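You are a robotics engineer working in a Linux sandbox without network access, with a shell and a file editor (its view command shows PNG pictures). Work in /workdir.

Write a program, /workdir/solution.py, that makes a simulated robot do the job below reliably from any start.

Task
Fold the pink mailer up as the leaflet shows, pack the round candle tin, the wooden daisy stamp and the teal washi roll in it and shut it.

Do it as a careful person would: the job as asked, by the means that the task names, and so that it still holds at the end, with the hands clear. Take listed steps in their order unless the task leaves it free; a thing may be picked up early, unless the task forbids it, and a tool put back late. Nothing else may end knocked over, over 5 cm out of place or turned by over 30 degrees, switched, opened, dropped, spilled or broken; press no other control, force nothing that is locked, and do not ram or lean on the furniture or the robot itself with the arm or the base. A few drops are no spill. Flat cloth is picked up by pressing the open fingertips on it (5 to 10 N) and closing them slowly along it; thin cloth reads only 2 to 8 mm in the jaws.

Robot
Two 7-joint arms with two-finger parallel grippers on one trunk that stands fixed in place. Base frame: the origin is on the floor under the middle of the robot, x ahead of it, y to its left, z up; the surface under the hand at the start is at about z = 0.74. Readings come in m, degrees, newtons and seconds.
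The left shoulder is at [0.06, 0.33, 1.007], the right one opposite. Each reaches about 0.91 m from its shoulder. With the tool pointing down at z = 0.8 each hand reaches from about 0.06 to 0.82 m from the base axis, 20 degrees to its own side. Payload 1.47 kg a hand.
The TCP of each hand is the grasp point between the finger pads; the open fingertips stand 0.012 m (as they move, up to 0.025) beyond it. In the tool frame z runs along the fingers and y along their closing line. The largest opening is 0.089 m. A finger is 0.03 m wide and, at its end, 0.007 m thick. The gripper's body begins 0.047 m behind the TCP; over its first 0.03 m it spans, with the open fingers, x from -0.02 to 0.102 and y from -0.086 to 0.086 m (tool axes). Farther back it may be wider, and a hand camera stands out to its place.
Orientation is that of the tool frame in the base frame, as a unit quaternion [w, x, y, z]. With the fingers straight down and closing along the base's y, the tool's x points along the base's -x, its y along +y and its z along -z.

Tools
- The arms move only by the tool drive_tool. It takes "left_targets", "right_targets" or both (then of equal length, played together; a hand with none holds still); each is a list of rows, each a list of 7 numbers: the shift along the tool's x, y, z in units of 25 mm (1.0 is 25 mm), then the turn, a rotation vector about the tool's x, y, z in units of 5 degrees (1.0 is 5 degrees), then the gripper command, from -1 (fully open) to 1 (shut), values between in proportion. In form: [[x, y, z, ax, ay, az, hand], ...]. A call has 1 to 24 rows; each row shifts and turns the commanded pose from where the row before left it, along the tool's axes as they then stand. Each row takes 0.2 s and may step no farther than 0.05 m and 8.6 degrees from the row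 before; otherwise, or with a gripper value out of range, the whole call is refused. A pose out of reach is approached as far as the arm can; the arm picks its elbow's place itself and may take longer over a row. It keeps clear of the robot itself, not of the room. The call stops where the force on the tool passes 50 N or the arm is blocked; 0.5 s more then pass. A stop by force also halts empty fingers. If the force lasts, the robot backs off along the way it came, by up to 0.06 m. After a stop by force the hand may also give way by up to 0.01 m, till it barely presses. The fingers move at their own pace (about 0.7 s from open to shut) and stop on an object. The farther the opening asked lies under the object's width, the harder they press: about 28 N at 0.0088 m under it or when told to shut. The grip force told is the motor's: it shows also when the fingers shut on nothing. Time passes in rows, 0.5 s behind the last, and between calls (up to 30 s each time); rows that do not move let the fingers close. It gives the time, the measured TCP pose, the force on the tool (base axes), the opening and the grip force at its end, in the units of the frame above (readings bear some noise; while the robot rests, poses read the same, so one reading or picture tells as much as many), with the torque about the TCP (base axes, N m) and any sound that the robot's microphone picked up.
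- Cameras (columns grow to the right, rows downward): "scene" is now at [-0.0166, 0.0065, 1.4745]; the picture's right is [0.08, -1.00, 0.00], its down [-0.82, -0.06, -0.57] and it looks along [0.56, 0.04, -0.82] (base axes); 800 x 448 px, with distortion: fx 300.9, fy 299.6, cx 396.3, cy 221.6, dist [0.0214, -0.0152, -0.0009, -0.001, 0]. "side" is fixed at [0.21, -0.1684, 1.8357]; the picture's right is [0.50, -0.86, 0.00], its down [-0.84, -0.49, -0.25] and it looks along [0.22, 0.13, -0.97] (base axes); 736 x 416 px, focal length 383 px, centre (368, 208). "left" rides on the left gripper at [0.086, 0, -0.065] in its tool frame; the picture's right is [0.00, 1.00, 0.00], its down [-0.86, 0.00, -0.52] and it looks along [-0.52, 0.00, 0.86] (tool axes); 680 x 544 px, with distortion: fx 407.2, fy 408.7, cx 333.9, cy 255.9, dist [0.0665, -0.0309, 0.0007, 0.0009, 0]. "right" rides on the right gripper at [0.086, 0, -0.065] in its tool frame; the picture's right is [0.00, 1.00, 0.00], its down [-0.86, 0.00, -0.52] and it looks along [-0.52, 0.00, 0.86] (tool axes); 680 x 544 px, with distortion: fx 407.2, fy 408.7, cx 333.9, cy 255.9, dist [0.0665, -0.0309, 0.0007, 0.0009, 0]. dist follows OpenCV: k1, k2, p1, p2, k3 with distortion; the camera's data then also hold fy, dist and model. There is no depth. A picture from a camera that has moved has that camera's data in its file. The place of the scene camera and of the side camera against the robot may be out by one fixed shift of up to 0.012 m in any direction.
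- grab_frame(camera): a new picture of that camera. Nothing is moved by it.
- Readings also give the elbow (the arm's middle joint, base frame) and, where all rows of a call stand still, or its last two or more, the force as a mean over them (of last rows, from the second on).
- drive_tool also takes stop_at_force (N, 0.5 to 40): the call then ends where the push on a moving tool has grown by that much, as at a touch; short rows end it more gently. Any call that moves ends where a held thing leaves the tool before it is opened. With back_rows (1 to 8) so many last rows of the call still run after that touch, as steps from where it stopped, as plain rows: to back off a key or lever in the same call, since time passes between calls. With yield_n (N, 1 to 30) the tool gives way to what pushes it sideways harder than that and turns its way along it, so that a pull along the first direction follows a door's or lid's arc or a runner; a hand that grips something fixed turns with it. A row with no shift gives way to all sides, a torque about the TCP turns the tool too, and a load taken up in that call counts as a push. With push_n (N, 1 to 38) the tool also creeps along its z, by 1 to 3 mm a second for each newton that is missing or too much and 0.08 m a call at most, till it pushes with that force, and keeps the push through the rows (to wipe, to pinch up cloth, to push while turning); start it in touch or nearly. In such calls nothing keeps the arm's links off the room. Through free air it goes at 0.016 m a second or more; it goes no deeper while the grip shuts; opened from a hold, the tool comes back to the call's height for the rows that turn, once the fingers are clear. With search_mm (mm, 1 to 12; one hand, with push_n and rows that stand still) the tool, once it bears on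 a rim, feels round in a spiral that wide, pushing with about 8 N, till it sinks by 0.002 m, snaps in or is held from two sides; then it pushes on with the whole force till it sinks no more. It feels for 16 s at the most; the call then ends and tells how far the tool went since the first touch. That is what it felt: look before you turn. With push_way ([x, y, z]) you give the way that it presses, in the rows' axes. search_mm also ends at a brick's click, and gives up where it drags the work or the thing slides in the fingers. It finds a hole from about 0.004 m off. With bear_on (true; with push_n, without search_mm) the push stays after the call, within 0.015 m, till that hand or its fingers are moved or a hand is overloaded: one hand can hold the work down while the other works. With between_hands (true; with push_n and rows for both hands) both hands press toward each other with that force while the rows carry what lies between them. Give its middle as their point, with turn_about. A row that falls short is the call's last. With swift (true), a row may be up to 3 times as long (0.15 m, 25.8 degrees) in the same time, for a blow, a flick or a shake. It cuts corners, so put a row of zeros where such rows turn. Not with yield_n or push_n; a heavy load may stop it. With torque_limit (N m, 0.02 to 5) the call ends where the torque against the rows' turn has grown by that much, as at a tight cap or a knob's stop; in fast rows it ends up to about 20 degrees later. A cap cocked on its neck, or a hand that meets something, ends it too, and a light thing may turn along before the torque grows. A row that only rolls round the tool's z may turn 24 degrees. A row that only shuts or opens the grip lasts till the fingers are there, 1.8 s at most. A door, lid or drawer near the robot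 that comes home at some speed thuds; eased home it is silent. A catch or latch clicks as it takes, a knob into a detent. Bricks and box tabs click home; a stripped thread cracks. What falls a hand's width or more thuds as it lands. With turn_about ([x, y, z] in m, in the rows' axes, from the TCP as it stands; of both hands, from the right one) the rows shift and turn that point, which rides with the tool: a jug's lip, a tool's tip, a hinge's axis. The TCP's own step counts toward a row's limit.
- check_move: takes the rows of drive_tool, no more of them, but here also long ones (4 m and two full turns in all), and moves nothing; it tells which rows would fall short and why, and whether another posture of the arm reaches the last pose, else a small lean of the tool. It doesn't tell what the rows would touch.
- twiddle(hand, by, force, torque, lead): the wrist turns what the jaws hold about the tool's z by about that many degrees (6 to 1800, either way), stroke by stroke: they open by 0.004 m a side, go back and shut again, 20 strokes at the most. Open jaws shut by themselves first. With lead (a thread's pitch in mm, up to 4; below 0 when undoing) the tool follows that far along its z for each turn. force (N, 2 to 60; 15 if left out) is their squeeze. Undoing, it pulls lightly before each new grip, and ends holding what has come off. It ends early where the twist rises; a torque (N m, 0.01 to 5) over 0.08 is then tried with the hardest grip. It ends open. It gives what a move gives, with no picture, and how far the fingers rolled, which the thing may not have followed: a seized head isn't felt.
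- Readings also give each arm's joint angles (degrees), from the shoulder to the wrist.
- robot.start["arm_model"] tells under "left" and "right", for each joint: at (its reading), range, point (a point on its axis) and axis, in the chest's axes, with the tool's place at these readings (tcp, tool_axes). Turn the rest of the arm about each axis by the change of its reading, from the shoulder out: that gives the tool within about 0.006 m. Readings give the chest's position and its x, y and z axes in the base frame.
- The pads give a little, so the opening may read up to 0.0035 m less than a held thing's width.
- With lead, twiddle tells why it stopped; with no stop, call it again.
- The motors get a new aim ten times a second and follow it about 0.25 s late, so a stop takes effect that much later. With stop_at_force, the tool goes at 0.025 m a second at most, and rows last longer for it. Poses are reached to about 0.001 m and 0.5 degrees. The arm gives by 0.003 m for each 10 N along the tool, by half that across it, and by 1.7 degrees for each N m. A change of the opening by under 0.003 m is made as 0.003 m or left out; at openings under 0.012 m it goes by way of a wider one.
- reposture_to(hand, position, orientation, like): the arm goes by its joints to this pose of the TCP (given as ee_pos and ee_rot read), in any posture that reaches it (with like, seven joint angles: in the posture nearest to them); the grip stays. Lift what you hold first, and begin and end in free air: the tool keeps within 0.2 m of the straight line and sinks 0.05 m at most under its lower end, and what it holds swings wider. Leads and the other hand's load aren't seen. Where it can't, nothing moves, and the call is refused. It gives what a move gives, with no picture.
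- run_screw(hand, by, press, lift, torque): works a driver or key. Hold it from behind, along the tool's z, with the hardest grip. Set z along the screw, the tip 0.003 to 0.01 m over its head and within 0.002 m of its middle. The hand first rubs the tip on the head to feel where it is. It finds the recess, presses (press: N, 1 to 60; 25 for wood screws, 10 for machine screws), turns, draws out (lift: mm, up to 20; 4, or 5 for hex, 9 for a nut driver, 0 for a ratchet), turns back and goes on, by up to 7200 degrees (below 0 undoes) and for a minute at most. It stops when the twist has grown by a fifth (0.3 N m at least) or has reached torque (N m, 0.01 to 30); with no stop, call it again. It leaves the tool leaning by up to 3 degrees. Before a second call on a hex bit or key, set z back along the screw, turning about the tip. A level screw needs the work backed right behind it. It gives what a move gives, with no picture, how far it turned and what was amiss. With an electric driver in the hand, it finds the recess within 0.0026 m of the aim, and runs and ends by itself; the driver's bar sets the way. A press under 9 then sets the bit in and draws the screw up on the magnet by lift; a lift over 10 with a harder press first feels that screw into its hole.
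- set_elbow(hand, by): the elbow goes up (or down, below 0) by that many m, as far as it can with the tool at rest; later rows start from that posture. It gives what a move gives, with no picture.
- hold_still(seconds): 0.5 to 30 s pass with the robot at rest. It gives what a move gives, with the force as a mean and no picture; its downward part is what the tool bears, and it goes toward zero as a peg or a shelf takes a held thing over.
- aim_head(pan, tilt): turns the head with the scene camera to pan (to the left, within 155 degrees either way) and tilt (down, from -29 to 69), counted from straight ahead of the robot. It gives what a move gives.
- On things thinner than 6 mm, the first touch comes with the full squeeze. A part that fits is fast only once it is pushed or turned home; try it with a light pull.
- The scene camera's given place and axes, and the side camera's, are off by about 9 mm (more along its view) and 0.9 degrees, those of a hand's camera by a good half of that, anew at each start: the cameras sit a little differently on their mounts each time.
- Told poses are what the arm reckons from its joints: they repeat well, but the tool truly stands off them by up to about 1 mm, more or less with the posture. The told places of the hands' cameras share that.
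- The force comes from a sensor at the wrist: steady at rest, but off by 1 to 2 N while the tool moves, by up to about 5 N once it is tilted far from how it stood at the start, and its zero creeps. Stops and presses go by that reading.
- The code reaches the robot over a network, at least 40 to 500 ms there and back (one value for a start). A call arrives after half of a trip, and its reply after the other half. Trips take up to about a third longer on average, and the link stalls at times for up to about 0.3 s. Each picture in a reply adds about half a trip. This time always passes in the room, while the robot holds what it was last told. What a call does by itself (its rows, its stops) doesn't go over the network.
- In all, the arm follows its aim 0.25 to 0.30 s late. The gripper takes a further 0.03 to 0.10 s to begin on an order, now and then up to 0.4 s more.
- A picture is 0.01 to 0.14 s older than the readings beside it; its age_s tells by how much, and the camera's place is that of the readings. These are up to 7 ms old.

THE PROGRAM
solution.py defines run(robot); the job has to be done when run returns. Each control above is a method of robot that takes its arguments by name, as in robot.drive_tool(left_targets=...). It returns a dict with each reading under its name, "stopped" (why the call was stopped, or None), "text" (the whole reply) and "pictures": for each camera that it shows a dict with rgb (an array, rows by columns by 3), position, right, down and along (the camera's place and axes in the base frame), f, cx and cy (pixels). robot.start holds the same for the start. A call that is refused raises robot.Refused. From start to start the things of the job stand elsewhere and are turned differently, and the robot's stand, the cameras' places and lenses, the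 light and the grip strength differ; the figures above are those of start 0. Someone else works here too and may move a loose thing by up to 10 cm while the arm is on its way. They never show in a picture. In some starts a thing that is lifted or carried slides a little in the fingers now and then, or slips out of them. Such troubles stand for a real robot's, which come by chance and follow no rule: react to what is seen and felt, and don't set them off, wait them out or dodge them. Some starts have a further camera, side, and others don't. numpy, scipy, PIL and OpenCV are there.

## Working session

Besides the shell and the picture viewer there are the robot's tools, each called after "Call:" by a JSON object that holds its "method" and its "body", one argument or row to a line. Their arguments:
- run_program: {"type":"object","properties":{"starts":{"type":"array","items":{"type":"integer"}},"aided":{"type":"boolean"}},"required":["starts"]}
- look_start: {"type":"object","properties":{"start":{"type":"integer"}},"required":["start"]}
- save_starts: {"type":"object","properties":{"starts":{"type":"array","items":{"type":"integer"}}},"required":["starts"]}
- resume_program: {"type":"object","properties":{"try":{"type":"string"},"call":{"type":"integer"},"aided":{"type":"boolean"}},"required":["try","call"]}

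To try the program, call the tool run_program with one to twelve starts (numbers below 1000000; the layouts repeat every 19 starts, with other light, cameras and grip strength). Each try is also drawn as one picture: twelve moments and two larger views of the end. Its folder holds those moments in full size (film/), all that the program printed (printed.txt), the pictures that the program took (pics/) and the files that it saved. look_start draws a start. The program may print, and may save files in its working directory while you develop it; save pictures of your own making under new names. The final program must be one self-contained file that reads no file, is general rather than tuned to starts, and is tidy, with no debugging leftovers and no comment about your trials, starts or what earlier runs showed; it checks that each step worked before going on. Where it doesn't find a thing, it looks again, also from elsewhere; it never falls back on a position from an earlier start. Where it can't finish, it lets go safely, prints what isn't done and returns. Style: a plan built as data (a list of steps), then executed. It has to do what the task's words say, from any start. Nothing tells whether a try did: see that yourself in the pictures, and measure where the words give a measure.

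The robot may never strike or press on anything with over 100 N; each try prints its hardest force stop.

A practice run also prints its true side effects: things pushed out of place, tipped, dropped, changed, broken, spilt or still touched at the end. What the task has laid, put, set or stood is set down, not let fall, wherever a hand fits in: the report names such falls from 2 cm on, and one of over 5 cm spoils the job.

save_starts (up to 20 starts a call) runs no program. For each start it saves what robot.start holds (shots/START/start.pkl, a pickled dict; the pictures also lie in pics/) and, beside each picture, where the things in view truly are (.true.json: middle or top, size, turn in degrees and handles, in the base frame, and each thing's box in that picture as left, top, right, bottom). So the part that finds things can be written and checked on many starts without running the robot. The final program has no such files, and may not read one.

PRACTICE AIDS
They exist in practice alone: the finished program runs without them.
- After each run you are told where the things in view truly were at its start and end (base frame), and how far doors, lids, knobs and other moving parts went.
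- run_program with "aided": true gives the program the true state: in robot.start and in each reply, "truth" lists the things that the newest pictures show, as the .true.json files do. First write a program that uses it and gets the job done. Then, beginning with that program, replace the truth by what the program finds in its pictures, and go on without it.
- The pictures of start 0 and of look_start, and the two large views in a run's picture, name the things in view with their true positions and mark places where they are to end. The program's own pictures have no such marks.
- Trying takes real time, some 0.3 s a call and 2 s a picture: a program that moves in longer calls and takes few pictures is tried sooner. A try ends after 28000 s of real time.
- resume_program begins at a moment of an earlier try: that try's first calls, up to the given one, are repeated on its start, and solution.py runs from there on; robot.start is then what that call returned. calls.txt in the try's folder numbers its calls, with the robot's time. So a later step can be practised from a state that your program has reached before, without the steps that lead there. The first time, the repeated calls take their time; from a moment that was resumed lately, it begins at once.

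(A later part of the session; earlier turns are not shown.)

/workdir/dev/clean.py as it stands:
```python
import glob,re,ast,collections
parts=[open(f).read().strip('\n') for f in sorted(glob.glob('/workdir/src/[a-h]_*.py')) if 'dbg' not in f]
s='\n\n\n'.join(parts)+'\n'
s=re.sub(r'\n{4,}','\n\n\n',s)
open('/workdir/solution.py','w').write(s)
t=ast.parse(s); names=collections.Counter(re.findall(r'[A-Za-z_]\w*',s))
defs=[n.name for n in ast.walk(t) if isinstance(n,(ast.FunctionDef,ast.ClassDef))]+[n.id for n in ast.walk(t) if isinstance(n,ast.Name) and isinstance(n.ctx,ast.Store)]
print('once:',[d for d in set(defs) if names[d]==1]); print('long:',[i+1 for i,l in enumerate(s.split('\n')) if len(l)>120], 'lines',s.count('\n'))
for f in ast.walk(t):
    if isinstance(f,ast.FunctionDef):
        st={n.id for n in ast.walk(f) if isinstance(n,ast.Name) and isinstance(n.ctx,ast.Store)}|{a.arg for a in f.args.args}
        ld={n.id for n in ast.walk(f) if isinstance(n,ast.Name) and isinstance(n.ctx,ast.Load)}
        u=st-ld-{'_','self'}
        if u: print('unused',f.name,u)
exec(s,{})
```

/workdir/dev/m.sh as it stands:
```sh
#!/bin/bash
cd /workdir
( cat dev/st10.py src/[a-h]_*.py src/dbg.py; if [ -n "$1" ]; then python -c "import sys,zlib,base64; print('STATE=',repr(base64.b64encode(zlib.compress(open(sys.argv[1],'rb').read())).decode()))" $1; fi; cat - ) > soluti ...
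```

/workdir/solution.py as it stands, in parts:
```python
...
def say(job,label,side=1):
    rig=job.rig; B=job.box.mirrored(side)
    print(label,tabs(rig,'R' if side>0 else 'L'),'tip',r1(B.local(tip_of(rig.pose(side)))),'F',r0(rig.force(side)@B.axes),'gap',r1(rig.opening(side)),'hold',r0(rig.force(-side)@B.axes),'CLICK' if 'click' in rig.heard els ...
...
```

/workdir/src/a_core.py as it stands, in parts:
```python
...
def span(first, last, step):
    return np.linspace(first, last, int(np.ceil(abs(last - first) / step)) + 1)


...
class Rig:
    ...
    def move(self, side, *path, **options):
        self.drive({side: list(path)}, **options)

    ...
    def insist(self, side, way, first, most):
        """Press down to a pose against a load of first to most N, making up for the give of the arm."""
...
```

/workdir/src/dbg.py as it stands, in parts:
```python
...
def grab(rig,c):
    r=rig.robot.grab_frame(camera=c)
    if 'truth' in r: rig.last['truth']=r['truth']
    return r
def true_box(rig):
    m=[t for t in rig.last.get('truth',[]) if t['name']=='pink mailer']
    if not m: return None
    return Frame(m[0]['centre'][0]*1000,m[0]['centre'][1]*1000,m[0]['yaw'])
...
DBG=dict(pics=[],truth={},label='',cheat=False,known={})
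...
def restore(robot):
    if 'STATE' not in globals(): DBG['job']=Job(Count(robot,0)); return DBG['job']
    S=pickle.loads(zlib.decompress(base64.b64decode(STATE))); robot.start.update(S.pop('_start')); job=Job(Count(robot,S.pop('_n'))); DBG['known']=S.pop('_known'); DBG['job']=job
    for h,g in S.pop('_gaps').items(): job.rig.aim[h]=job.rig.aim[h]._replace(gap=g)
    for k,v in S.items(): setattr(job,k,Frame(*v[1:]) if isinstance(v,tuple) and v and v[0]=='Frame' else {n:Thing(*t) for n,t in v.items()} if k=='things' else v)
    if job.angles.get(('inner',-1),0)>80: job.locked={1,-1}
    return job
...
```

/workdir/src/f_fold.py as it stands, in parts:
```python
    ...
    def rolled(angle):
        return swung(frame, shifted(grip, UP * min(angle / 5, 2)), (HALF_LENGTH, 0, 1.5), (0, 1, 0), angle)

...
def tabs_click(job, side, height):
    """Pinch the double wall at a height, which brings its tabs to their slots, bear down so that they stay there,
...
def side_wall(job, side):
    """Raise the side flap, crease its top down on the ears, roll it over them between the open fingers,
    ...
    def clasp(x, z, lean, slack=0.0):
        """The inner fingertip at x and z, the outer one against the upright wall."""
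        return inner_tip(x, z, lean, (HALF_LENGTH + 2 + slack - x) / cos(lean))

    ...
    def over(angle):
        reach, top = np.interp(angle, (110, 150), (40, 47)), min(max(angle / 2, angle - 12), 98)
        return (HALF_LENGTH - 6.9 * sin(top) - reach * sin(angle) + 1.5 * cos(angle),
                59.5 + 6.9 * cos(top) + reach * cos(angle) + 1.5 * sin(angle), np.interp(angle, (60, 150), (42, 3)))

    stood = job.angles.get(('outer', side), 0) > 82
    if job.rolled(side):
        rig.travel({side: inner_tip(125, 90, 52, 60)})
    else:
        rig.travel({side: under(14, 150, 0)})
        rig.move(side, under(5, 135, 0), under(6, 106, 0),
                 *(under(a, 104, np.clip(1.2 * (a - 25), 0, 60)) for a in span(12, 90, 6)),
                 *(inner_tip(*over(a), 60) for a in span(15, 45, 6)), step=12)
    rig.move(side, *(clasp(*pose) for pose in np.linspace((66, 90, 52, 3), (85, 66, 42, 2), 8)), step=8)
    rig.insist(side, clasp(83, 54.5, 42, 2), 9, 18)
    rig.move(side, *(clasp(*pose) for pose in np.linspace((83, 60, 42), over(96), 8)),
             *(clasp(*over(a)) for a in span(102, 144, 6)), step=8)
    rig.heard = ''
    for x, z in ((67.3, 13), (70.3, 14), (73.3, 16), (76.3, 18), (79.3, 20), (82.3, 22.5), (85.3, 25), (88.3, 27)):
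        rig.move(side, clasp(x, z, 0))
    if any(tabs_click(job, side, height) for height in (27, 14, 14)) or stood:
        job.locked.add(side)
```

```bash
cd /workdir; cut -c1-120 $(ls -dt runs/*/ | head -1)log.txt | sed 's/ hold .*//'
```

```text
   LEFT 286 row 4 (left hand): th [0, 1, 0] [0, 0, 0] set()
   ease left [0, 1, 26] [0, -1, 24]
 #291 [499, 20, -89] err [-0.3, -0.2, -0.1] iR=64(55) tR=44 oR=49 eLF=86 
#291 9 crease the right side
 #294 [499, 20, -89] err [-0.6, 0.3, 0.1] F=83 B=85 
 #304 [500, 20, -89] err [-0.1, -0.5, 0.0] eRB=79(90) 
#304 10 set the back wall upright
 #308 [500, 20, -89] err [-0.3, 0.0, 0.3] F=88 B=82 
 #315 [500, 20, -89] err [-0.2, 0.1, 0.3]  
   ease right [0, -1, 28] [0, 0, 25]
 #329 [499, 20, -89] err [0.0, -0.4, 0.3] eRB=85(90) ~B=90
#329 11 fold and lock the right side
 #332 [499, 20, -89] err [-0.4, 0.4, -0.0] B=89 
 #339 [499, 20, -89] err [-0.4, 1.0, -0.2]  
      #340 48 43 63 87 88 84 84 tip [143.0, 1.8, 66.3] F [0, 0, 0] gap 59.6
      #341 86 43 63 86 86 89 89 tip [93.5, -0.5, 57.6] F [1, 0, 1] gap 23.2
      #342 86 54 89 86 86 89 89 tip [91.7, -2.0, 40.7] F [-1, 2, 3] gap 26.4
      #343 90 60 88 86 86 90 90 tip [82.1, -0.2, 20.0] F [2, 1, 2] gap 35.2
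      #344 89 62 93 86 86 89 89 tip [83.6, 0.1, 11.9] F [1, -1, -1] gap 32.8
      #345 89 62 96 86 86 89 89 tip [85.2, 0.2, 13.1] F [1, 1, -2] gap 29.6
      #346 89 62 98 86 86 89 89 tip [86.6, -0.1, 15.3] F [0, 0, -1] gap 26.8
      #347 89 63 99 86 86 89 89 tip [88.4, -0.1, 17.6] F [0, 2, 0] gap 23.6
      #348 89 64 101 86 86 89 89 tip [89.7, -1.0, 19.0] F [0, -1, -1] gap 20.8
      #349 89 64 104 86 86 89 89 tip [91.5, -0.7, 21.2] F [0, 1, -2] gap 17.6
      #350 90 65 107 86 86 90 90 tip [92.7, -0.9, 23.8] F [0, -1, -1] gap 14.4
      #351 90 66 110 86 86 90 90 tip [94.2, -0.8, 25.9] F [0, 1, -2] gap 11.2
      #352 90 67 113 86 86 90 90 tip [95.2, -0.9, 25.8] F [0, -2, 0] gap 9.2
      #353 90 67 113 86 86 90 90 tip [95.1, -0.8, 25.8] F [0, -3, 1] gap 9.2
      #354 89 66 100 86 86 89 89 tip [94.5, -0.5, 26.8] F [-1, 1, 1] gap 24.8
      #355 54 44 67 86 86 84 84 tip [95.2, 0.3, 72.2] F [0, 0, 0] gap 24.4
      #356 41 44 70 86 86 81 81 tip [94.9, -0.2, 71.1] F [0, 0, 0] gap 0.0
      #357 42 42 80 86 86 82 82 tip [93.9, -0.2, 62.4] F [-1, -1, 30] gap 0.0
      #358 43 42 66 86 86 82 82 tip [95.4, -0.3, 81.3] F [0, 0, -1] gap 0.0
      #359 43 42 66 86 86 82 82 tip [95.4, -0.6, 80.9] F [0, 0, 0] gap 24.0
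      #360 41 48 74 86 86 81 82 tip [94.7, 0.0, 58.9] F [0, 0, 1] gap 24.0
   TROUBLE at 360
   LEFT 363 row 5 (left hand): th [0, 1, 0] [0, 0, 0] set()
   ease left [-3, 0, 25] [0, 0, 24]
 #370 [501, 20, -89] err [-0.0, -0.3, 0.2] iR=66(54) tR=44(57) eRB=81(90) oR=40 
#370 9 crease the right side
 #375 [501, 20, -89] err [-0.7, -0.1, 0.3] iR=66(40) tR=44(77) 
 #386 [501, 21, -89] err [0.5, -0.7, 0.6] oR=49 
#386 10 set the back wall upright
 #390 [501, 21, -89] err [0.3, 0.1, 1.0] B=82 
 #398 [501, 21, -89] err [0.3, -0.2, 0.9]  
   ease right [-1, 0, 29] [0, 1, 25]
 #411 [500, 21, -89] err [0.2, 0.2, 0.7] eRB=86(90) ~B=90
#411 11 fold and lock the right side
 #414 [500, 21, -89] err [0.1, 0.7, 0.4] B=89 
 #421 [502, 21, -89] err [-0.1, 0.7, 0.2]  
      #422 49 43 66 87 88 84 85 tip [142.7, 1.8, 66.9] F [0, 0, 0] gap 60.0
      #423 86 43 66 86 87 89 89 tip [93.9, 0.3, 58.4] F [1, 0, 0] gap 24.0
      #424 86 43 100 86 87 89 89 tip [92.4, -1.1, 42.4] F [0, 0, 6] gap 24.4
      #425 87 59 88 86 87 89 89 tip [82.4, 0.0, 20.0] F [2, -1, 1] gap 36.4
      #426 89 62 94 86 87 89 89 tip [84.1, -0.4, 12.4] F [1, 1, 1] gap 32.0
      #427 89 62 96 86 87 89 89 tip [85.4, -0.8, 12.8] F [1, 0, -1] gap 29.6
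      #428 89 61 100 86 87 89 89 tip [87.8, -0.6, 15.6] F [0, 1, -1] gap 25.6
      #429 88 63 99 86 87 89 89 tip [88.7, -0.4, 17.9] F [0, 0, 0] gap 24.4
      #430 89 63 103 86 87 89 89 tip [90.4, -0.2, 19.2] F [0, -1, -1] gap 19.6
      #431 89 64 105 86 87 89 89 tip [91.7, -0.3, 21.4] F [0, 0, -2] gap 17.6
      #432 90 64 108 86 87 90 90 tip [93.2, -0.1, 23.9] F [0, -2, -2] gap 14.4
      #433 90 64 111 86 87 90 90 tip [94.0, -0.2, 26.0] F [-1, 0, -2] gap 12.0
      #434 90 66 114 86 87 90 90 tip [95.3, -0.2, 25.9] F [-1, 1, 0] gap 9.2
      #435 90 66 114 86 87 90 90 tip [95.3, -0.1, 25.9] F [0, 1, 0] gap 9.2
      #436 89 65 101 86 87 89 89 tip [95.0, -0.6, 26.3] F [-2, 0, 0] gap 24.8
      #437 52 44 68 85 87 83 84 tip [95.8, -0.1, 71.8] F [0, 0, 0] gap 24.4
      #438 44 44 70 85 87 81 83 tip [94.6, -0.3, 70.8] F [0, 0, 0] gap 0.0
      #439 45 42 79 86 87 82 83 tip [94.8, -0.1, 61.9] F [-3, -1, 28] gap 0.0
      #440 45 42 67 86 87 82 83 tip [95.4, -0.4, 81.4] F [0, 0, 0] gap 0.0
      #441 45 42 67 86 87 82 83 tip [95.6, -0.8, 80.9] F [0, 0, 0] gap 24.0
      #442 42 48 74 86 87 82 82 tip [94.8, -0.4, 58.7] F [0, 0, 1] gap 24.0
   TROUBLE at 442
   ease left [-2, 0, 24] [-1, 0, 25]
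 #450 [502, 21, -89] err [0.5, -0.6, 0.7] iR=67(59) eRB=82(90) oR=41 
#450 9 crease the right side
 #453 [502, 21, -89] err [0.2, -0.5, 0.8]  
 #463 [502, 20, -88] err [-0.3, 0.3, 0.1] oR=49 
#463 10 set the back wall upright
 #467 [502, 20, -88] err [-0.4, 0.8, 0.4] B=82 tR=43(58) 
 #476 [502, 20, -88] err [-0.4, 0.6, 0.3]  
   ease right [-2, -1, 30] [0, 0, 25]
 #489 [502, 20, -88] err [-0.4, -0.8, 0.7] eRB=86(90) ~B=90
#489 11 fold and lock the right side
 #492 [502, 20, -88] err [-0.6, -0.2, 0.4] B=89 
 #499 [502, 20, -88] err [-0.5, 0.6, 0.2]  
      #500 49 43 67 87 89 84 85 tip [143.8, 1.1, 66.9] F [0, 0, 0] gap 60.4
      #501 86 43 67 86 88 89 89 tip [93.9, 0.1, 57.9] F [1, 0, 0] gap 23.6
      #502 86 52 90 86 88 89 89 tip [92.5, -1.0, 41.9] F [-1, 0, 4] gap 25.2
      #503 88 58 89 86 88 89 89 tip [82.3, 0.4, 20.5] F [1, 0, 2] gap 36.0
      #504 89 61 94 86 88 89 89 tip [84.1, -0.5, 12.7] F [0, -1, 0] gap 32.4
      #505 89 61 97 86 88 89 89 tip [85.2, 0.2, 13.5] F [0, 1, 0] gap 30.0
      #506 89 61 100 86 88 89 89 tip [87.6, -0.1, 15.2] F [0, 0, -1] gap 26.4
      #507 89 61 101 86 88 89 89 tip [88.7, -0.5, 17.0] F [0, 0, -1] gap 23.6
      #508 89 62 104 86 88 89 89 tip [90.5, -0.6, 19.0] F [0, -1, 0] gap 20.4
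      #509 89 62 106 86 88 89 89 tip [91.6, -0.5, 21.2] F [0, 1, -1] gap 17.6
      #510 90 63 109 86 88 90 90 tip [92.9, 0.0, 24.1] F [0, -1, -2] gap 14.4
      #511 90 64 112 86 88 90 90 tip [94.0, -0.2, 26.0] F [-1, 0, -1] gap 12.0
      #512 90 66 114 85 88 90 90 tip [95.1, -0.4, 26.1] F [0, 0, 2] gap 9.2
      #513 90 66 114 85 88 90 90 tip [95.0, -0.4, 26.1] F [0, -1, 0] gap 9.2
      #514 89 64 102 85 88 89 89 tip [95.2, 0.9, 26.5] F [-1, 0, 1] gap 24.8
      #515 52 44 68 85 88 83 85 tip [96.4, 0.8, 72.1] F [0, 0, 0] gap 24.4
      #516 42 44 71 85 88 81 83 tip [95.7, 0.3, 70.7] F [0, 0, 0] gap 0.0
      #517 42 44 79 86 88 81 83 tip [95.2, 0.5, 62.2] F [-3, -2, 29] gap 0.0
      #518 42 44 68 86 87 82 83 tip [96.1, -0.3, 80.6] F [0, 0, 0] gap 0.0
      #519 42 44 68 86 87 82 83 tip [96.0, 0.3, 80.0] F [0, 0, 0] gap 24.0
      #520 41 48 75 86 87 81 83 tip [95.9, 0.1, 58.2] F [0, 0, 1] gap 24.0
   TROUBLE at 520
   ease left [-1, -1, 24] [0, 0, 25]
 #531 [501, 21, -88] err [0.7, -0.5, 0.7] eRB=82(90) oR=40 
#531 9 crease the right side
 #536 [501, 21, -88] err [0.4, 0.2, 1.0]  
 #546 [501, 21, -87] err [-0.2, -0.1, 0.3] oR=49 
#546 10 set the back wall upright
 #550 [501, 21, -87] err [-0.4, 0.6, 0.6] B=82 tR=43(56) 
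 #558 [501, 21, -87] err [-0.2, 0.5, 0.6]  
   ease right [0, -1, 28] [0, 1, 25]
 #571 [501, 21, -87] err [-0.3, -0.6, 0.4] eRB=85(90) ~B=90
#571 11 fold and lock the right side
 #575 [501, 21, -87] err [-0.4, 0.1, 0.0] B=89 
 #583 [501, 21, -87] err [-0.6, 0.8, -0.1]  
      #584 49 43 67 87 88 84 85 tip [143.8, 1.0, 66.3] F [0, 0, 0] gap 60.4
      #585 85 43 67 86 87 89 89 tip [94.4, -0.2, 58.9] F [1, 0, 0] gap 23.6
      #586 85 50 87 86 87 89 89 tip [92.4, -1.5, 42.3] F [-1, 1, 4] gap 27.2
      #587 87 58 90 86 87 89 89 tip [83.1, 0.1, 20.8] F [1, 0, 2] gap 36.0
      #588 89 61 95 86 87 89 89 tip [84.0, -1.0, 12.9] F [0, -1, 1] gap 32.0
      #589 89 61 97 86 87 89 89 tip [85.8, -0.7, 13.6] F [0, -1, 0] gap 29.6
      #590 89 61 100 86 87 89 89 tip [87.1, -0.9, 15.3] F [1, 0, -1] gap 26.4
      #591 89 61 101 86 87 89 89 tip [89.0, -1.3, 17.3] F [0, 0, -1] gap 23.6
      #592 89 62 104 86 87 89 89 tip [90.5, -0.8, 19.2] F [0, -1, -1] gap 20.4
      #593 89 62 106 86 87 89 89 tip [91.5, -0.5, 21.8] F [0, 1, -1] gap 18.0
      #594 90 63 109 86 87 90 90 tip [93.1, -0.4, 25.0] F [0, -1, -1] gap 14.4
      #595 90 64 113 86 87 90 90 tip [94.8, -0.8, 26.5] F [-2, 1, -1] gap 10.8
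      #596 90 65 115 86 87 90 90 tip [95.2, -0.8, 26.5] F [-1, 1, 0] gap 9.2
      #597 90 65 115 86 87 90 90 tip [95.2, -0.8, 26.5] F [0, 2, 0] gap 9.2
      #598 89 64 103 86 87 89 89 tip [95.2, -0.7, 26.4] F [-1, -1, 1] gap 24.4
      #599 51 44 68 86 87 83 84 tip [96.0, 0.0, 72.2] F [0, 0, 0] gap 24.4
      #600 51 44 68 86 87 83 84 tip [95.6, 0.6, 71.4] F [0, 0, 0] gap 0.0
      #601 50 44 77 86 87 84 84 tip [95.4, 0.3, 60.9] F [-1, 1, 28] gap 0.0
      #602 50 44 68 87 87 84 84 tip [94.9, -0.6, 81.1] F [0, 0, 0] gap 0.0
      #603 50 44 68 87 87 84 84 tip [95.1, 0.2, 80.4] F [0, 0, 0] gap 24.0
      #604 45 49 73 87 87 83 83 tip [96.2, 0.1, 58.2] F [1, 0, 2] gap 24.0
   TROUBLE at 604
   LEFT 607 row 5 (left hand): th [0, 1, 0] [0, 0, 0] set()
   ease left [-3, 0, 25] [0, 0, 25]
 #614 [502, 21, -87] err [0.1, 0.2, 0.3] tR=44(57) eRB=82(90) oR=43 
```

```bash
cd /workdir; head -3 runs/119_start35/calls.txt; wc -l runs/119_start35/calls.txt; sed -n 430,440p runs/119_start35/calls.txt; python3 - <<'E'
p='src/f_fold.py'; s=open(p).read()
s=s.replace('''    rig.move(side, *(clasp(*pose) for pose in np.linspace((66, 90, 52, 3), (85, 66, 42, 2), 8)), step=8)
    rig.insist(side, clasp(83, 54.5, 42, 2), 9, 18)
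    rig.move(side, *(clasp(*pose) for pose in np.linspace((83, 60, 42), over(96), 8)),
''','''    x, most = (92, 28) if job.rolled(side) else (83, 18)
    rig.move(side, *(clasp(*pose) for pose in np.linspace((66, 90, 52, 3), (x + 2, 66, 42, 2), 8)), step=8)
    rig.insist(side, clasp(x, 54.5, 42, 2), 9, most)
    rig.move(side, *(clasp(*pose) for pose in np.linspace((x, 60, 42), over(96), 8)),
''')
open(p,'w').write(s)
E
(cat dev/exp1.txt dev/swlog.txt; cat <<'E'
def run(robot):
    job=restore(robot); rig=job.rig; side=1; rig.bearing.add(-1); rig.aim[-1]=rig.aim[-1]._replace(gap=13)
    for c in ('left','scene','right'): grab(rig,c)
    rig.last['truth']=list(DBG['truth'].values()); job.box=true_box(rig); say(job,'start')
    try: side_wall(job,1)
    except Trouble as e: print(e)
    say(job,'end'); print(job.locked)
E
) | dev/m.sh runs/119_start35/state329.pkl
```

```text
1 3.0 s drive_tool
2 7.0 s reposture_to
3 11.4 s reposture_to
713 runs/119_start35/calls.txt
430 780.7 s grab_frame
431 780.9 s grab_frame
432 782.6 s drive_tool
433 783.9 s drive_tool
434 785.7 s drive_tool
435 786.6 s drive_tool
436 787.4 s drive_tool
437 787.5 s grab_frame
438 787.7 s grab_frame
439 792.5 s drive_tool
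440 796.9 s drive_tool
```

Call:
{"method": "resume_program", "body": {
  "try": "119_start35",
  "call": 438,
  "aided": true
}}

```text
start 35: the program ran to its end; ended at 830 s after 26 calls; force stops 0; side effects: wj mailer is still touched; wj mailer right inner is still touched; picture: runs/120_start35/film.png
truly, at the start (base frame, m): pink mailer middle [0.554, 0.228, 0.741], turned 167.0 degrees; round candle tin middle [0.346, -0.069, 0.751], turned -93.0 degrees; pink mailer inside top [0.553, 0.224, 0.743], turned 167.0 degrees; wooden daisy stamp middle [0.499, 0.418, 0.749], turned 177.0 degrees; washi roll middle [0.433, -0.118, 0.748], turned -134.0 degrees; washi roll middle [0.42, 0.46, 0.748], turned 0.0 degrees; pink mailer right front ear middle [0.456, 0.336, 0.741], turned to -0.0 degrees (shut 90.0, open 0.0); pink mailer tuck flap middle [0.499, -0.016, 0.741], turned to -0.0 degrees (shut 90.0, open 0.0); pink mailer front wall middle [0.573, 0.311, 0.741], turned to 0.0 degrees (shut 90.0, open 0.0); pink mailer lid middle [0.517, 0.063, 0.741], turned to -0.0 degrees (shut 90.0, open 0.0); pink mailer right lid wing middle [0.411, 0.086, 0.741], turned to 0.0 degrees (shut 90.0, open 0.0); pink mailer right outer wall middle [0.43, 0.256, 0.741], turned to -0.0 degrees (shut 90.0, open 0.0); pink mailer right wall top middle [0.398, 0.263, 0.741], turned to 0.0 degrees (shut 90.0, open 0.0); pink mailer right inner wall middle [0.367, 0.27, 0.741], turned to 0.0 degrees (shut 90.0, open 0.0); leaflet middle [0.723, 0.582, 0.873], turned -86.0 degrees; pink mailer back wall middle [0.535, 0.145, 0.741], turned to -0.0 degrees (shut 90.0, open 0.0)
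truly, at the end (base frame, m): pink mailer middle [0.501, 0.02, 0.741], turned -89.0 degrees; round candle tin middle [0.359, -0.293, 0.751], turned -95.0 degrees; pink mailer inside top [0.505, 0.02, 0.743], turned -89.0 degrees; wooden daisy stamp middle [0.499, 0.418, 0.749], turned 177.0 degrees; washi roll middle [0.454, -0.293, 0.748], turned -135.0 degrees; pink mailer right inner wall middle [0.502, -0.095, 0.794], turned to 74.6 degrees (shut 90.0, open 0.0); pink mailer left front ear middle [0.466, 0.116, 0.771], turned to 86.2 degrees (shut 90.0, open 0.0); pink mailer right front ear middle [0.468, -0.079, 0.771], turned to 81.0 degrees (shut 90.0, open 0.0); pink mailer right wall top middle [0.503, -0.122, 0.783], turned to 47.8 degrees (shut 90.0, open 0.0); pink mailer right back ear middle [0.536, -0.078, 0.771], turned to 81.5 degrees (shut 90.0, open 0.0); pink mailer left back ear middle [0.533, 0.118, 0.771], turned to 83.5 degrees (shut 90.0, open 0.0); pink mailer right outer wall middle [0.502, -0.1, 0.761], turned to 40.6 degrees (shut 90.0, open 0.0); pink mailer front wall middle [0.442, 0.019, 0.77], turned to 86.0 degrees (shut 90.0, open 0.0); pink mailer back wall middle [0.559, 0.021, 0.771], turned to 86.4 degrees (shut 90.0, open 0.0); pink mailer left outer wall middle [0.499, 0.148, 0.742], turned to 0.1 degrees (shut 90.0, open 0.0); pink mailer right lid wing middle [0.597, -0.087, 0.844], turned to 0.8 degrees (shut 90.0, open 0.0)
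truly, parts that move: pink mailer right front ear turns from 90 (shut) to 0 (open) degrees: -0 at the start, -0 to 89.7 on the way, 81 at the end; pink mailer tuck flap turns from 90 (shut) to 0 (open) degrees: -0 at the start, -0 to -0 on the way, 0 at the end; pink mailer front wall turns from 90 (shut) to 0 (open) degrees: 0 at the start, 0 to 89.3 on the way, 86 at the end; pink mailer lid turns from 90 (shut) to 0 (open) degrees: -0 at the start, -34.7 to -0 on the way, -34.5 at the end; pink mailer right lid wing turns from 90 (shut) to 0 (open) degrees: 0 at the start, 0 to 0.8 on the way, 0.8 at the end; pink mailer right outer wall turns from 90 (shut) to 0 (open) degrees: -0 at the start, -0 to 90.1 on the way, 40.6 at the end; pink mailer right wall top turns from 90 (shut) to 0 (open) degrees: 0 at the start, 0 to 72.3 on the way, 47.8 at the end; pink mailer right inner wall turns from 90 (shut) to 0 (open) degrees: 0 at the start, 0 to 113.7 on the way, 74.6 at the end
start o=nan t=nan i=nan F=87.4 B=88.7 x=nan z=nan tip [190.7, 16.8, 245.2] F [0, 0, 0] gap 88.8 hold [-2, -1, 25] 
the side has sprung back
end o=40.6 t=47.8 i=74.6 F=86.0 B=86.4 x=-10.10 z=62.58 tip [95.2, -0.0, 58.4] F [1, 1, 1] gap 24.0 hold [-1, -3, 26] 
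set()
```

```bash
cd /workdir; cut -c1-120 $(ls -dt runs/*/ | head -1)log.txt | sed 's/ hold .*//'
```

```text
      #333 48 43 63 87 88 84 84 tip [143.4, 1.0, 66.6] F [0, 0, 0] gap 59.6
      #334 86 43 63 86 86 89 89 tip [98.5, 0.1, 62.9] F [1, 0, 0] gap 11.2
      #335 86 66 79 86 86 89 89 tip [95.3, 0.2, 52.5] F [-1, 0, 14] gap 16.8
      #336 87 69 77 86 86 89 89 tip [95.1, 0.3, 52.1] F [-1, 0, 17] gap 17.2
      #337 87 72 74 86 86 89 89 tip [94.8, 0.3, 51.7] F [-3, 1, 19] gap 17.6
      #338 87 60 87 86 86 89 89 tip [82.3, 0.5, 20.9] F [1, 0, 2] gap 36.0
      #339 88 63 93 86 86 89 89 tip [84.2, -0.6, 13.0] F [0, -1, 0] gap 32.4
      #340 88 63 96 86 86 89 89 tip [85.7, 0.4, 13.8] F [0, 1, -1] gap 30.0
      #341 89 63 98 86 86 89 89 tip [86.8, -0.1, 15.6] F [0, 0, 0] gap 26.4
      #342 89 63 100 86 86 89 89 tip [88.7, -0.0, 18.4] F [-1, 1, 1] gap 23.6
      #343 89 64 102 86 86 89 89 tip [90.2, 0.2, 20.1] F [-1, 1, 0] gap 20.0
      #344 89 64 104 86 86 89 89 tip [91.2, -0.6, 21.9] F [-1, 0, -1] gap 17.6
      #345 90 65 108 86 86 90 90 tip [92.7, 0.3, 24.7] F [-1, 0, -1] gap 14.0
      #346 90 65 112 86 86 90 90 tip [94.6, 0.3, 27.0] F [-2, 1, -1] gap 11.2
      #347 90 66 114 86 86 90 90 tip [94.9, 0.2, 27.0] F [-1, -2, 3] gap 9.2
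      #348 90 66 114 86 86 90 90 tip [94.9, 0.2, 27.0] F [-1, -2, 0] gap 9.2
      #349 89 65 103 86 86 89 89 tip [95.5, -0.1, 26.6] F [-1, 1, 0] gap 24.8
      #350 52 44 68 86 86 83 84 tip [94.8, 1.0, 72.1] F [0, 0, 0] gap 24.4
      #351 40 45 71 86 86 80 81 tip [95.1, 0.3, 70.3] F [0, 0, 0] gap 0.0
      #352 41 41 81 86 86 83 82 tip [93.2, 0.5, 62.3] F [-2, -1, 32] gap 0.0
      #353 42 42 67 86 86 81 82 tip [95.2, -0.0, 80.3] F [0, 0, 0] gap 0.0
      #354 42 42 67 86 86 81 82 tip [95.3, 0.5, 79.7] F [0, 0, 0] gap 24.0
      #355 41 48 75 86 86 81 82 tip [95.2, -0.0, 58.4] F [1, 1, 1] gap 24.0
```

```bash
cd /workdir; python3 - <<'E'
p='src/f_fold.py'; s=open(p).read()
s=s.replace('''    x, most = (92, 28) if job.rolled(side) else (83, 18)
    rig.move(side, *(clasp(*pose) for pose in np.linspace((66, 90, 52, 3), (x + 2, 66, 42, 2), 8)), step=8)
    rig.insist(side, clasp(x, 54.5, 42, 2), 9, most)
    rig.move(side, *(clasp(*pose) for pose in np.linspace((x, 60, 42), over(96), 8)),
''','''    rig.move(side, *(clasp(*pose) for pose in np.linspace((66, 90, 52, 3), (85, 66, 42, 2), 8)), step=8)
    rig.insist(side, clasp(83, 54.5, 42, 2), 9, 18)
    rig.move(side, *(clasp(*pose) for pose in np.linspace((83, 60, 42), over(96), 8)),
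''')
s=s.replace('''    for x, z in ((67.3, 13), (70.3, 14), (73.3, 16), (76.3, 18), (79.3, 20), (82.3, 22.5), (85.3, 25), (88.3, 27)):
        rig.move(side, clasp(x, z, 0))
    if any(tabs_click(job, side, height) for height in (27, 14, 14)) or stood:
''','''    # The closing fingers lift a stiff inner wall over the floor, and draw one that was bent before down to it.
    heights = (30, 42, 45, 43, 39, 35, 30, 25, 19) if job.rolled(side) else (13, 14, 16, 18, 20, 22.5, 25, 27, 27)
    for x, z in zip(span(67.3, 88.3, 3), heights):
        rig.move(side, clasp(x, z, 0))
    if any(tabs_click(job, side, height) for height in (heights[-1], 14, 14)) or stood:
''')
open(p,'w').write(s)
import numpy as np
print(np.linspace(67.3,88.3,int(np.ceil(abs(88.3-67.3)/3))+1))
E
(cat dev/exp1.txt dev/swlog.txt; cat <<'E'
def run(robot):
    job=restore(robot); rig=job.rig; side=1; rig.bearing.add(-1); rig.aim[-1]=rig.aim[-1]._replace(gap=13)
    for c in ('left','scene','right'): grab(rig,c)
    rig.last['truth']=list(DBG['truth'].values()); job.box=true_box(rig); say(job,'start')
    try: side_wall(job,1)
    except Trouble as e: print(e)
    say(job,'end'); print(job.locked)
E
) | dev/m.sh runs/119_start35/state329.pkl
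```

```text
[67.3 70.3 73.3 76.3 79.3 82.3 85.3 88.3]
```

Call:
{"method": "resume_program", "body": {
  "try": "119_start35",
  "call": 438,
  "aided": true
}}

```text
start 35: the program ran to its end; ended at 826 s after 22 calls; force stops 0; side effects: wj mailer is still touched; picture: runs/121_start35/film.png
truly, at the start (base frame, m): pink mailer middle [0.554, 0.228, 0.741], turned 167.0 degrees; round candle tin middle [0.346, -0.069, 0.751], turned -93.0 degrees; pink mailer inside top [0.553, 0.224, 0.743], turned 167.0 degrees; wooden daisy stamp middle [0.499, 0.418, 0.749], turned 177.0 degrees; washi roll middle [0.433, -0.118, 0.748], turned -134.0 degrees; washi roll middle [0.42, 0.46, 0.748], turned 0.0 degrees; pink mailer right front ear middle [0.456, 0.336, 0.741], turned to -0.0 degrees (shut 90.0, open 0.0); pink mailer tuck flap middle [0.499, -0.016, 0.741], turned to -0.0 degrees (shut 90.0, open 0.0); pink mailer front wall middle [0.573, 0.311, 0.741], turned to 0.0 degrees (shut 90.0, open 0.0); pink mailer lid middle [0.517, 0.063, 0.741], turned to -0.0 degrees (shut 90.0, open 0.0); pink mailer right lid wing middle [0.411, 0.086, 0.741], turned to 0.0 degrees (shut 90.0, open 0.0); pink mailer right outer wall middle [0.43, 0.256, 0.741], turned to -0.0 degrees (shut 90.0, open 0.0); pink mailer right wall top middle [0.398, 0.263, 0.741], turned to 0.0 degrees (shut 90.0, open 0.0); pink mailer right inner wall middle [0.367, 0.27, 0.741], turned to 0.0 degrees (shut 90.0, open 0.0); leaflet middle [0.723, 0.582, 0.873], turned -86.0 degrees; pink mailer back wall middle [0.535, 0.145, 0.741], turned to -0.0 degrees (shut 90.0, open 0.0)
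truly, at the end (base frame, m): pink mailer middle [0.501, 0.02, 0.741], turned -89.0 degrees; round candle tin middle [0.359, -0.293, 0.751], turned -95.0 degrees; pink mailer inside top [0.505, 0.02, 0.743], turned -89.0 degrees; wooden daisy stamp middle [0.499, 0.418, 0.749], turned 177.0 degrees; washi roll middle [0.454, -0.293, 0.748], turned -135.0 degrees; pink mailer right wall top middle [0.502, -0.075, 0.8], turned to 86.4 degrees (shut 90.0, open 0.0); pink mailer left front ear middle [0.467, 0.117, 0.77], turned to 86.2 degrees (shut 90.0, open 0.0); pink mailer left back ear middle [0.532, 0.119, 0.77], turned to 83.5 degrees (shut 90.0, open 0.0); pink mailer front wall middle [0.443, 0.02, 0.77], turned to 88.0 degrees (shut 90.0, open 0.0); pink mailer right inner wall middle [0.502, -0.071, 0.771], turned to 92.9 degrees (shut 90.0, open 0.0); pink mailer right outer wall middle [0.502, -0.078, 0.771], turned to 89.5 degrees (shut 90.0, open 0.0); pink mailer back wall middle [0.558, 0.021, 0.771], turned to 87.9 degrees (shut 90.0, open 0.0); pink mailer right front ear middle [0.47, -0.075, 0.77], turned to 89.5 degrees (shut 90.0, open 0.0); pink mailer right back ear middle [0.535, -0.074, 0.77], turned to 89.5 degrees (shut 90.0, open 0.0); pink mailer left outer wall middle [0.499, 0.148, 0.742], turned to 0.1 degrees (shut 90.0, open 0.0); pink mailer right lid wing middle [0.594, -0.087, 0.845], turned to 0.8 degrees (shut 90.0, open 0.0)
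truly, parts that move: pink mailer right front ear turns from 90 (shut) to 0 (open) degrees: -0 at the start, -0 to 89.6 on the way, 89.5 at the end; pink mailer tuck flap turns from 90 (shut) to 0 (open) degrees: -0 at the start, -0 to -0 on the way, -0 at the end; pink mailer front wall turns from 90 (shut) to 0 (open) degrees: 0 at the start, 0 to 88 on the way, 88 at the end; pink mailer lid turns from 90 (shut) to 0 (open) degrees: -0 at the start, -34.5 to -0 on the way, -34.5 at the end; pink mailer right lid wing turns from 90 (shut) to 0 (open) degrees: 0 at the start, 0 to 0.8 on the way, 0.8 at the end; pink mailer right outer wall turns from 90 (shut) to 0 (open) degrees: -0 at the start, -0 to 90 on the way, 89.5 at the end; pink mailer right wall top turns from 90 (shut) to 0 (open) degrees: 0 at the start, 0 to 87.5 on the way, 86.4 at the end; pink mailer right inner wall turns from 90 (shut) to 0 (open) degrees: 0 at the start, 0 to 110.4 on the way, 92.9 at the end
start o=nan t=nan i=nan F=87.4 B=88.7 x=nan z=nan tip [190.7, 16.8, 245.2] F [0, 0, 0] gap 88.8 hold [-2, -1, 25] 
end o=89.5 t=86.4 i=92.9 F=88.0 B=87.9 x=-7.58 z=2.00 tip [95.4, 0.0, 80.9] F [0, 0, 0] gap 0.0 hold [-1, -2, 25] CLICK
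{1}
```

```bash
cd /workdir; cut -c1-120 $(ls -dt runs/*/ | head -1)log.txt | sed 's/ hold .*//'
```

```text
      #333 48 43 63 87 88 84 84 tip [143.2, 0.9, 66.5] F [0, 0, 0] gap 59.6
      #334 85 43 63 86 86 89 89 tip [94.0, 0.2, 58.3] F [1, 1, 1] gap 24.0
      #335 86 54 89 86 86 89 89 tip [91.8, -0.9, 41.8] F [-1, 1, 5] gap 25.2
      #336 87 60 88 86 86 89 89 tip [82.2, 0.3, 19.7] F [1, 0, 1] gap 36.4
      #337 89 58 88 86 86 89 89 tip [84.2, 1.0, 30.3] F [0, -1, 0] gap 32.0
      #338 89 54 84 86 86 89 89 tip [85.8, 1.0, 41.9] F [1, 1, 0] gap 29.6
      #339 89 55 82 86 86 89 89 tip [86.9, -0.2, 45.7] F [0, -1, 1] gap 27.2
      #340 89 57 86 86 86 89 89 tip [88.4, 0.3, 44.1] F [0, 1, 2] gap 23.6
      #341 90 63 92 86 86 90 90 tip [89.4, 0.1, 39.2] F [1, 1, 2] gap 20.0
      #342 89 66 97 86 86 89 89 tip [91.0, 0.3, 35.5] F [0, 1, 2] gap 17.6
      #343 89 69 102 86 86 89 89 tip [92.5, 0.4, 30.7] F [0, 1, 2] gap 14.4
      #344 90 70 105 86 86 90 90 tip [93.1, 0.1, 26.2] F [-1, 1, 3] gap 12.4
      #345 90 70 110 86 86 90 90 tip [94.7, 0.5, 25.3] F [3, -4, 14] gap 9.2
      #346 90 79 102 86 86 90 90 tip [94.5, 2.3, 19.3] F [5, -7, 26] gap 9.6
      #347 90 78 101 86 86 90 90 tip [94.7, 3.2, 19.2] F [0, 0, 0] gap 24.4
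      #348 90 78 101 86 86 90 90 tip [95.0, 0.7, 72.2] F [0, 0, 0] gap 24.4
      #349 90 78 101 86 86 90 90 tip [95.2, 0.1, 71.4] F [0, 0, 0] gap 0.0
   >> #350 heard: click, click
      #350 90 88 93 88 88 90 90 tip [94.7, -0.1, 61.2] F [-2, 0, 29] gap 0.0
      #351 90 86 93 88 88 90 90 tip [95.4, 0.0, 80.9] F [0, 0, 0] gap 0.0
```

```bash
cd /workdir; python3 - <<'E'
p='src/f_fold.py'; s=open(p).read()
s=s.replace('''    heights = (30, 42, 45, 43, 39, 35, 30, 25, 19) if job.rolled(side) else (13, 14, 16, 18, 20, 22.5, 25, 27, 27)
    for x, z in zip(span(67.3, 88.3, 3), heights):
        rig.move(side, clasp(x, z, 0))
    if any(tabs_click(job, side, height) for height in (heights[-1], 14, 14)) or stood:
''','''    rising, sinking = (13, 14, 16, 18, 20, 22.5, 25, 27, 27), (30, 42, 45, 43, 39, 35, 30, 25, 19)
    *heights, pinched = sinking if job.rolled(side) else rising
    for x, z in zip(np.linspace(67.3, 88.3, len(heights)), heights):
        rig.move(side, clasp(x, z, 0))
    if any(tabs_click(job, side, height) for height in (pinched, 14, 14)) or stood:
''')
s=s.replace("and draw one that was bent before down to it.","and draw one that is already bent down to it.")
open(p,'w').write(s)
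E
python3 dev/clean.py; wc -l solution.py; diff old/solution_v3.py solution.py
```

```text
once: []
long: [] lines 1732
1732 solution.py
790a791,792
>         guesses = list(guesses or [{}])
>         guesses += [guesses[0] | sprung_back(side) for side in set(HAND) - self.locked if self.rolled(side)]
792c794
<         fits = [measure(views, self.box, {**self.angles, **guess}, worked) for guess in guesses or [{}]]
---
>         fits = [measure(views, self.box, self.angles | guess, worked) for guess in guesses]
798a801,804
>     def rolled(self, side):
>         """Whether a side flap has been rolled over; till it is locked, it may spring back at any time."""
>         return self.angles.get(('top', side), 0) + self.angles.get(('inner', side), 0) > 60
> 
838a845,848
> def sprung_back(side):
>     return {('outer', side): 49, ('top', side): 40, ('inner', side): 65}
> 
> 
1459a1470,1490
> def tabs_click(job, side, height):
>     """Pinch the double wall at a height, which brings its tabs to their slots, bear down so that they stay there,
>     and press the wall home from above; tells whether it clicked."""
>     rig, frame = job.rig, job.box.mirrored(side)
>     pinch, top = frame.way((95, 0, height), 90, (0, -6)), frame.way((95, 0, 61), 90, (0, -3))
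>     if rig.aim[side].p[2] > top.p[2]:
>         rig.nudge(side, 0, 24)
>         if rig.feel(side, shifted(pinch, 0, 24), 8):
>             raise Trouble('the side has sprung back')
>     rig.move(side, pinch)
>     if not 7 < rig.opening(side) < 13:
>         raise Trouble('the inner wall did not come down against the ears')
>     rig.feel(side, shifted(pinch, -12 * UP), 15, 2)
>     rig.nudge(side, 0, 24)
>     rig.move(side, shifted(pinch, (73 - height) * UP, 24))
>     rig.move(side, shifted(top, 12 * UP, 24), shifted(top, 10 * UP))
>     rig.move(side, top, shifted(top, -28 * rig.give(side) @ UP), step=4)
>     rig.move(side, top, shifted(top, 20 * UP), step=8)
>     return 'click' in rig.heard
> 
> 
1462c1493
<     pinch its tabs into their slots, and press it home from above."""
---
>     and lock its tabs in their slots."""
1481c1512
<     if job.angles.get(('top', side), 0) + job.angles.get(('inner', side), 0) > 60:
---
>     if job.rolled(side):
1493c1524,1527
<     for x, z in ((67.3, 13), (70.3, 14), (73.3, 16), (76.3, 18), (79.3, 20), (82.3, 22.5), (85.3, 25), (88.3, 27)):
---
>     # The closing fingers lift a stiff inner wall over the floor, and draw one that is already bent down to it.
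>     rising, sinking = (13, 14, 16, 18, 20, 22.5, 25, 27, 27), (30, 42, 45, 43, 39, 35, 30, 25, 19)
>     *heights, pinched = sinking if job.rolled(side) else rising
>     for x, z in zip(np.linspace(67.3, 88.3, len(heights)), heights):
1495,1505c1529
<     rig.move(side, frame.way((95, 0, 27), 90, (0, -6)))
<     thickness = rig.opening(side)
<     rig.nudge(side, 0, 24)
<     rig.nudge(side, 46 * UP)
<     if not 7 < thickness < 13:
<         raise Trouble('the inner wall did not come down against the ears')
<     top = frame.way((95, 0, 61), 90, (0, -3))
<     rig.move(side, shifted(top, 12 * UP, 24), shifted(top, 10 * UP))
<     rig.move(side, top, shifted(top, -28 * rig.give(side) @ UP), step=4)
<     rig.move(side, top, shifted(top, 20 * UP), step=8)
<     if stood or 'click' in rig.heard:
---
>     if any(tabs_click(job, side, height) for height in (pinched, 14, 14)) or stood:
1639c1663
<     folding('fold and lock the right side', side_wall, 1, ON_FLOOR, rolled_over(1), 82)._replace(back=1),
---
>     folding('fold and lock the right side', side_wall, 1, ON_FLOOR, rolled_over(1), 82)._replace(back=2),
```

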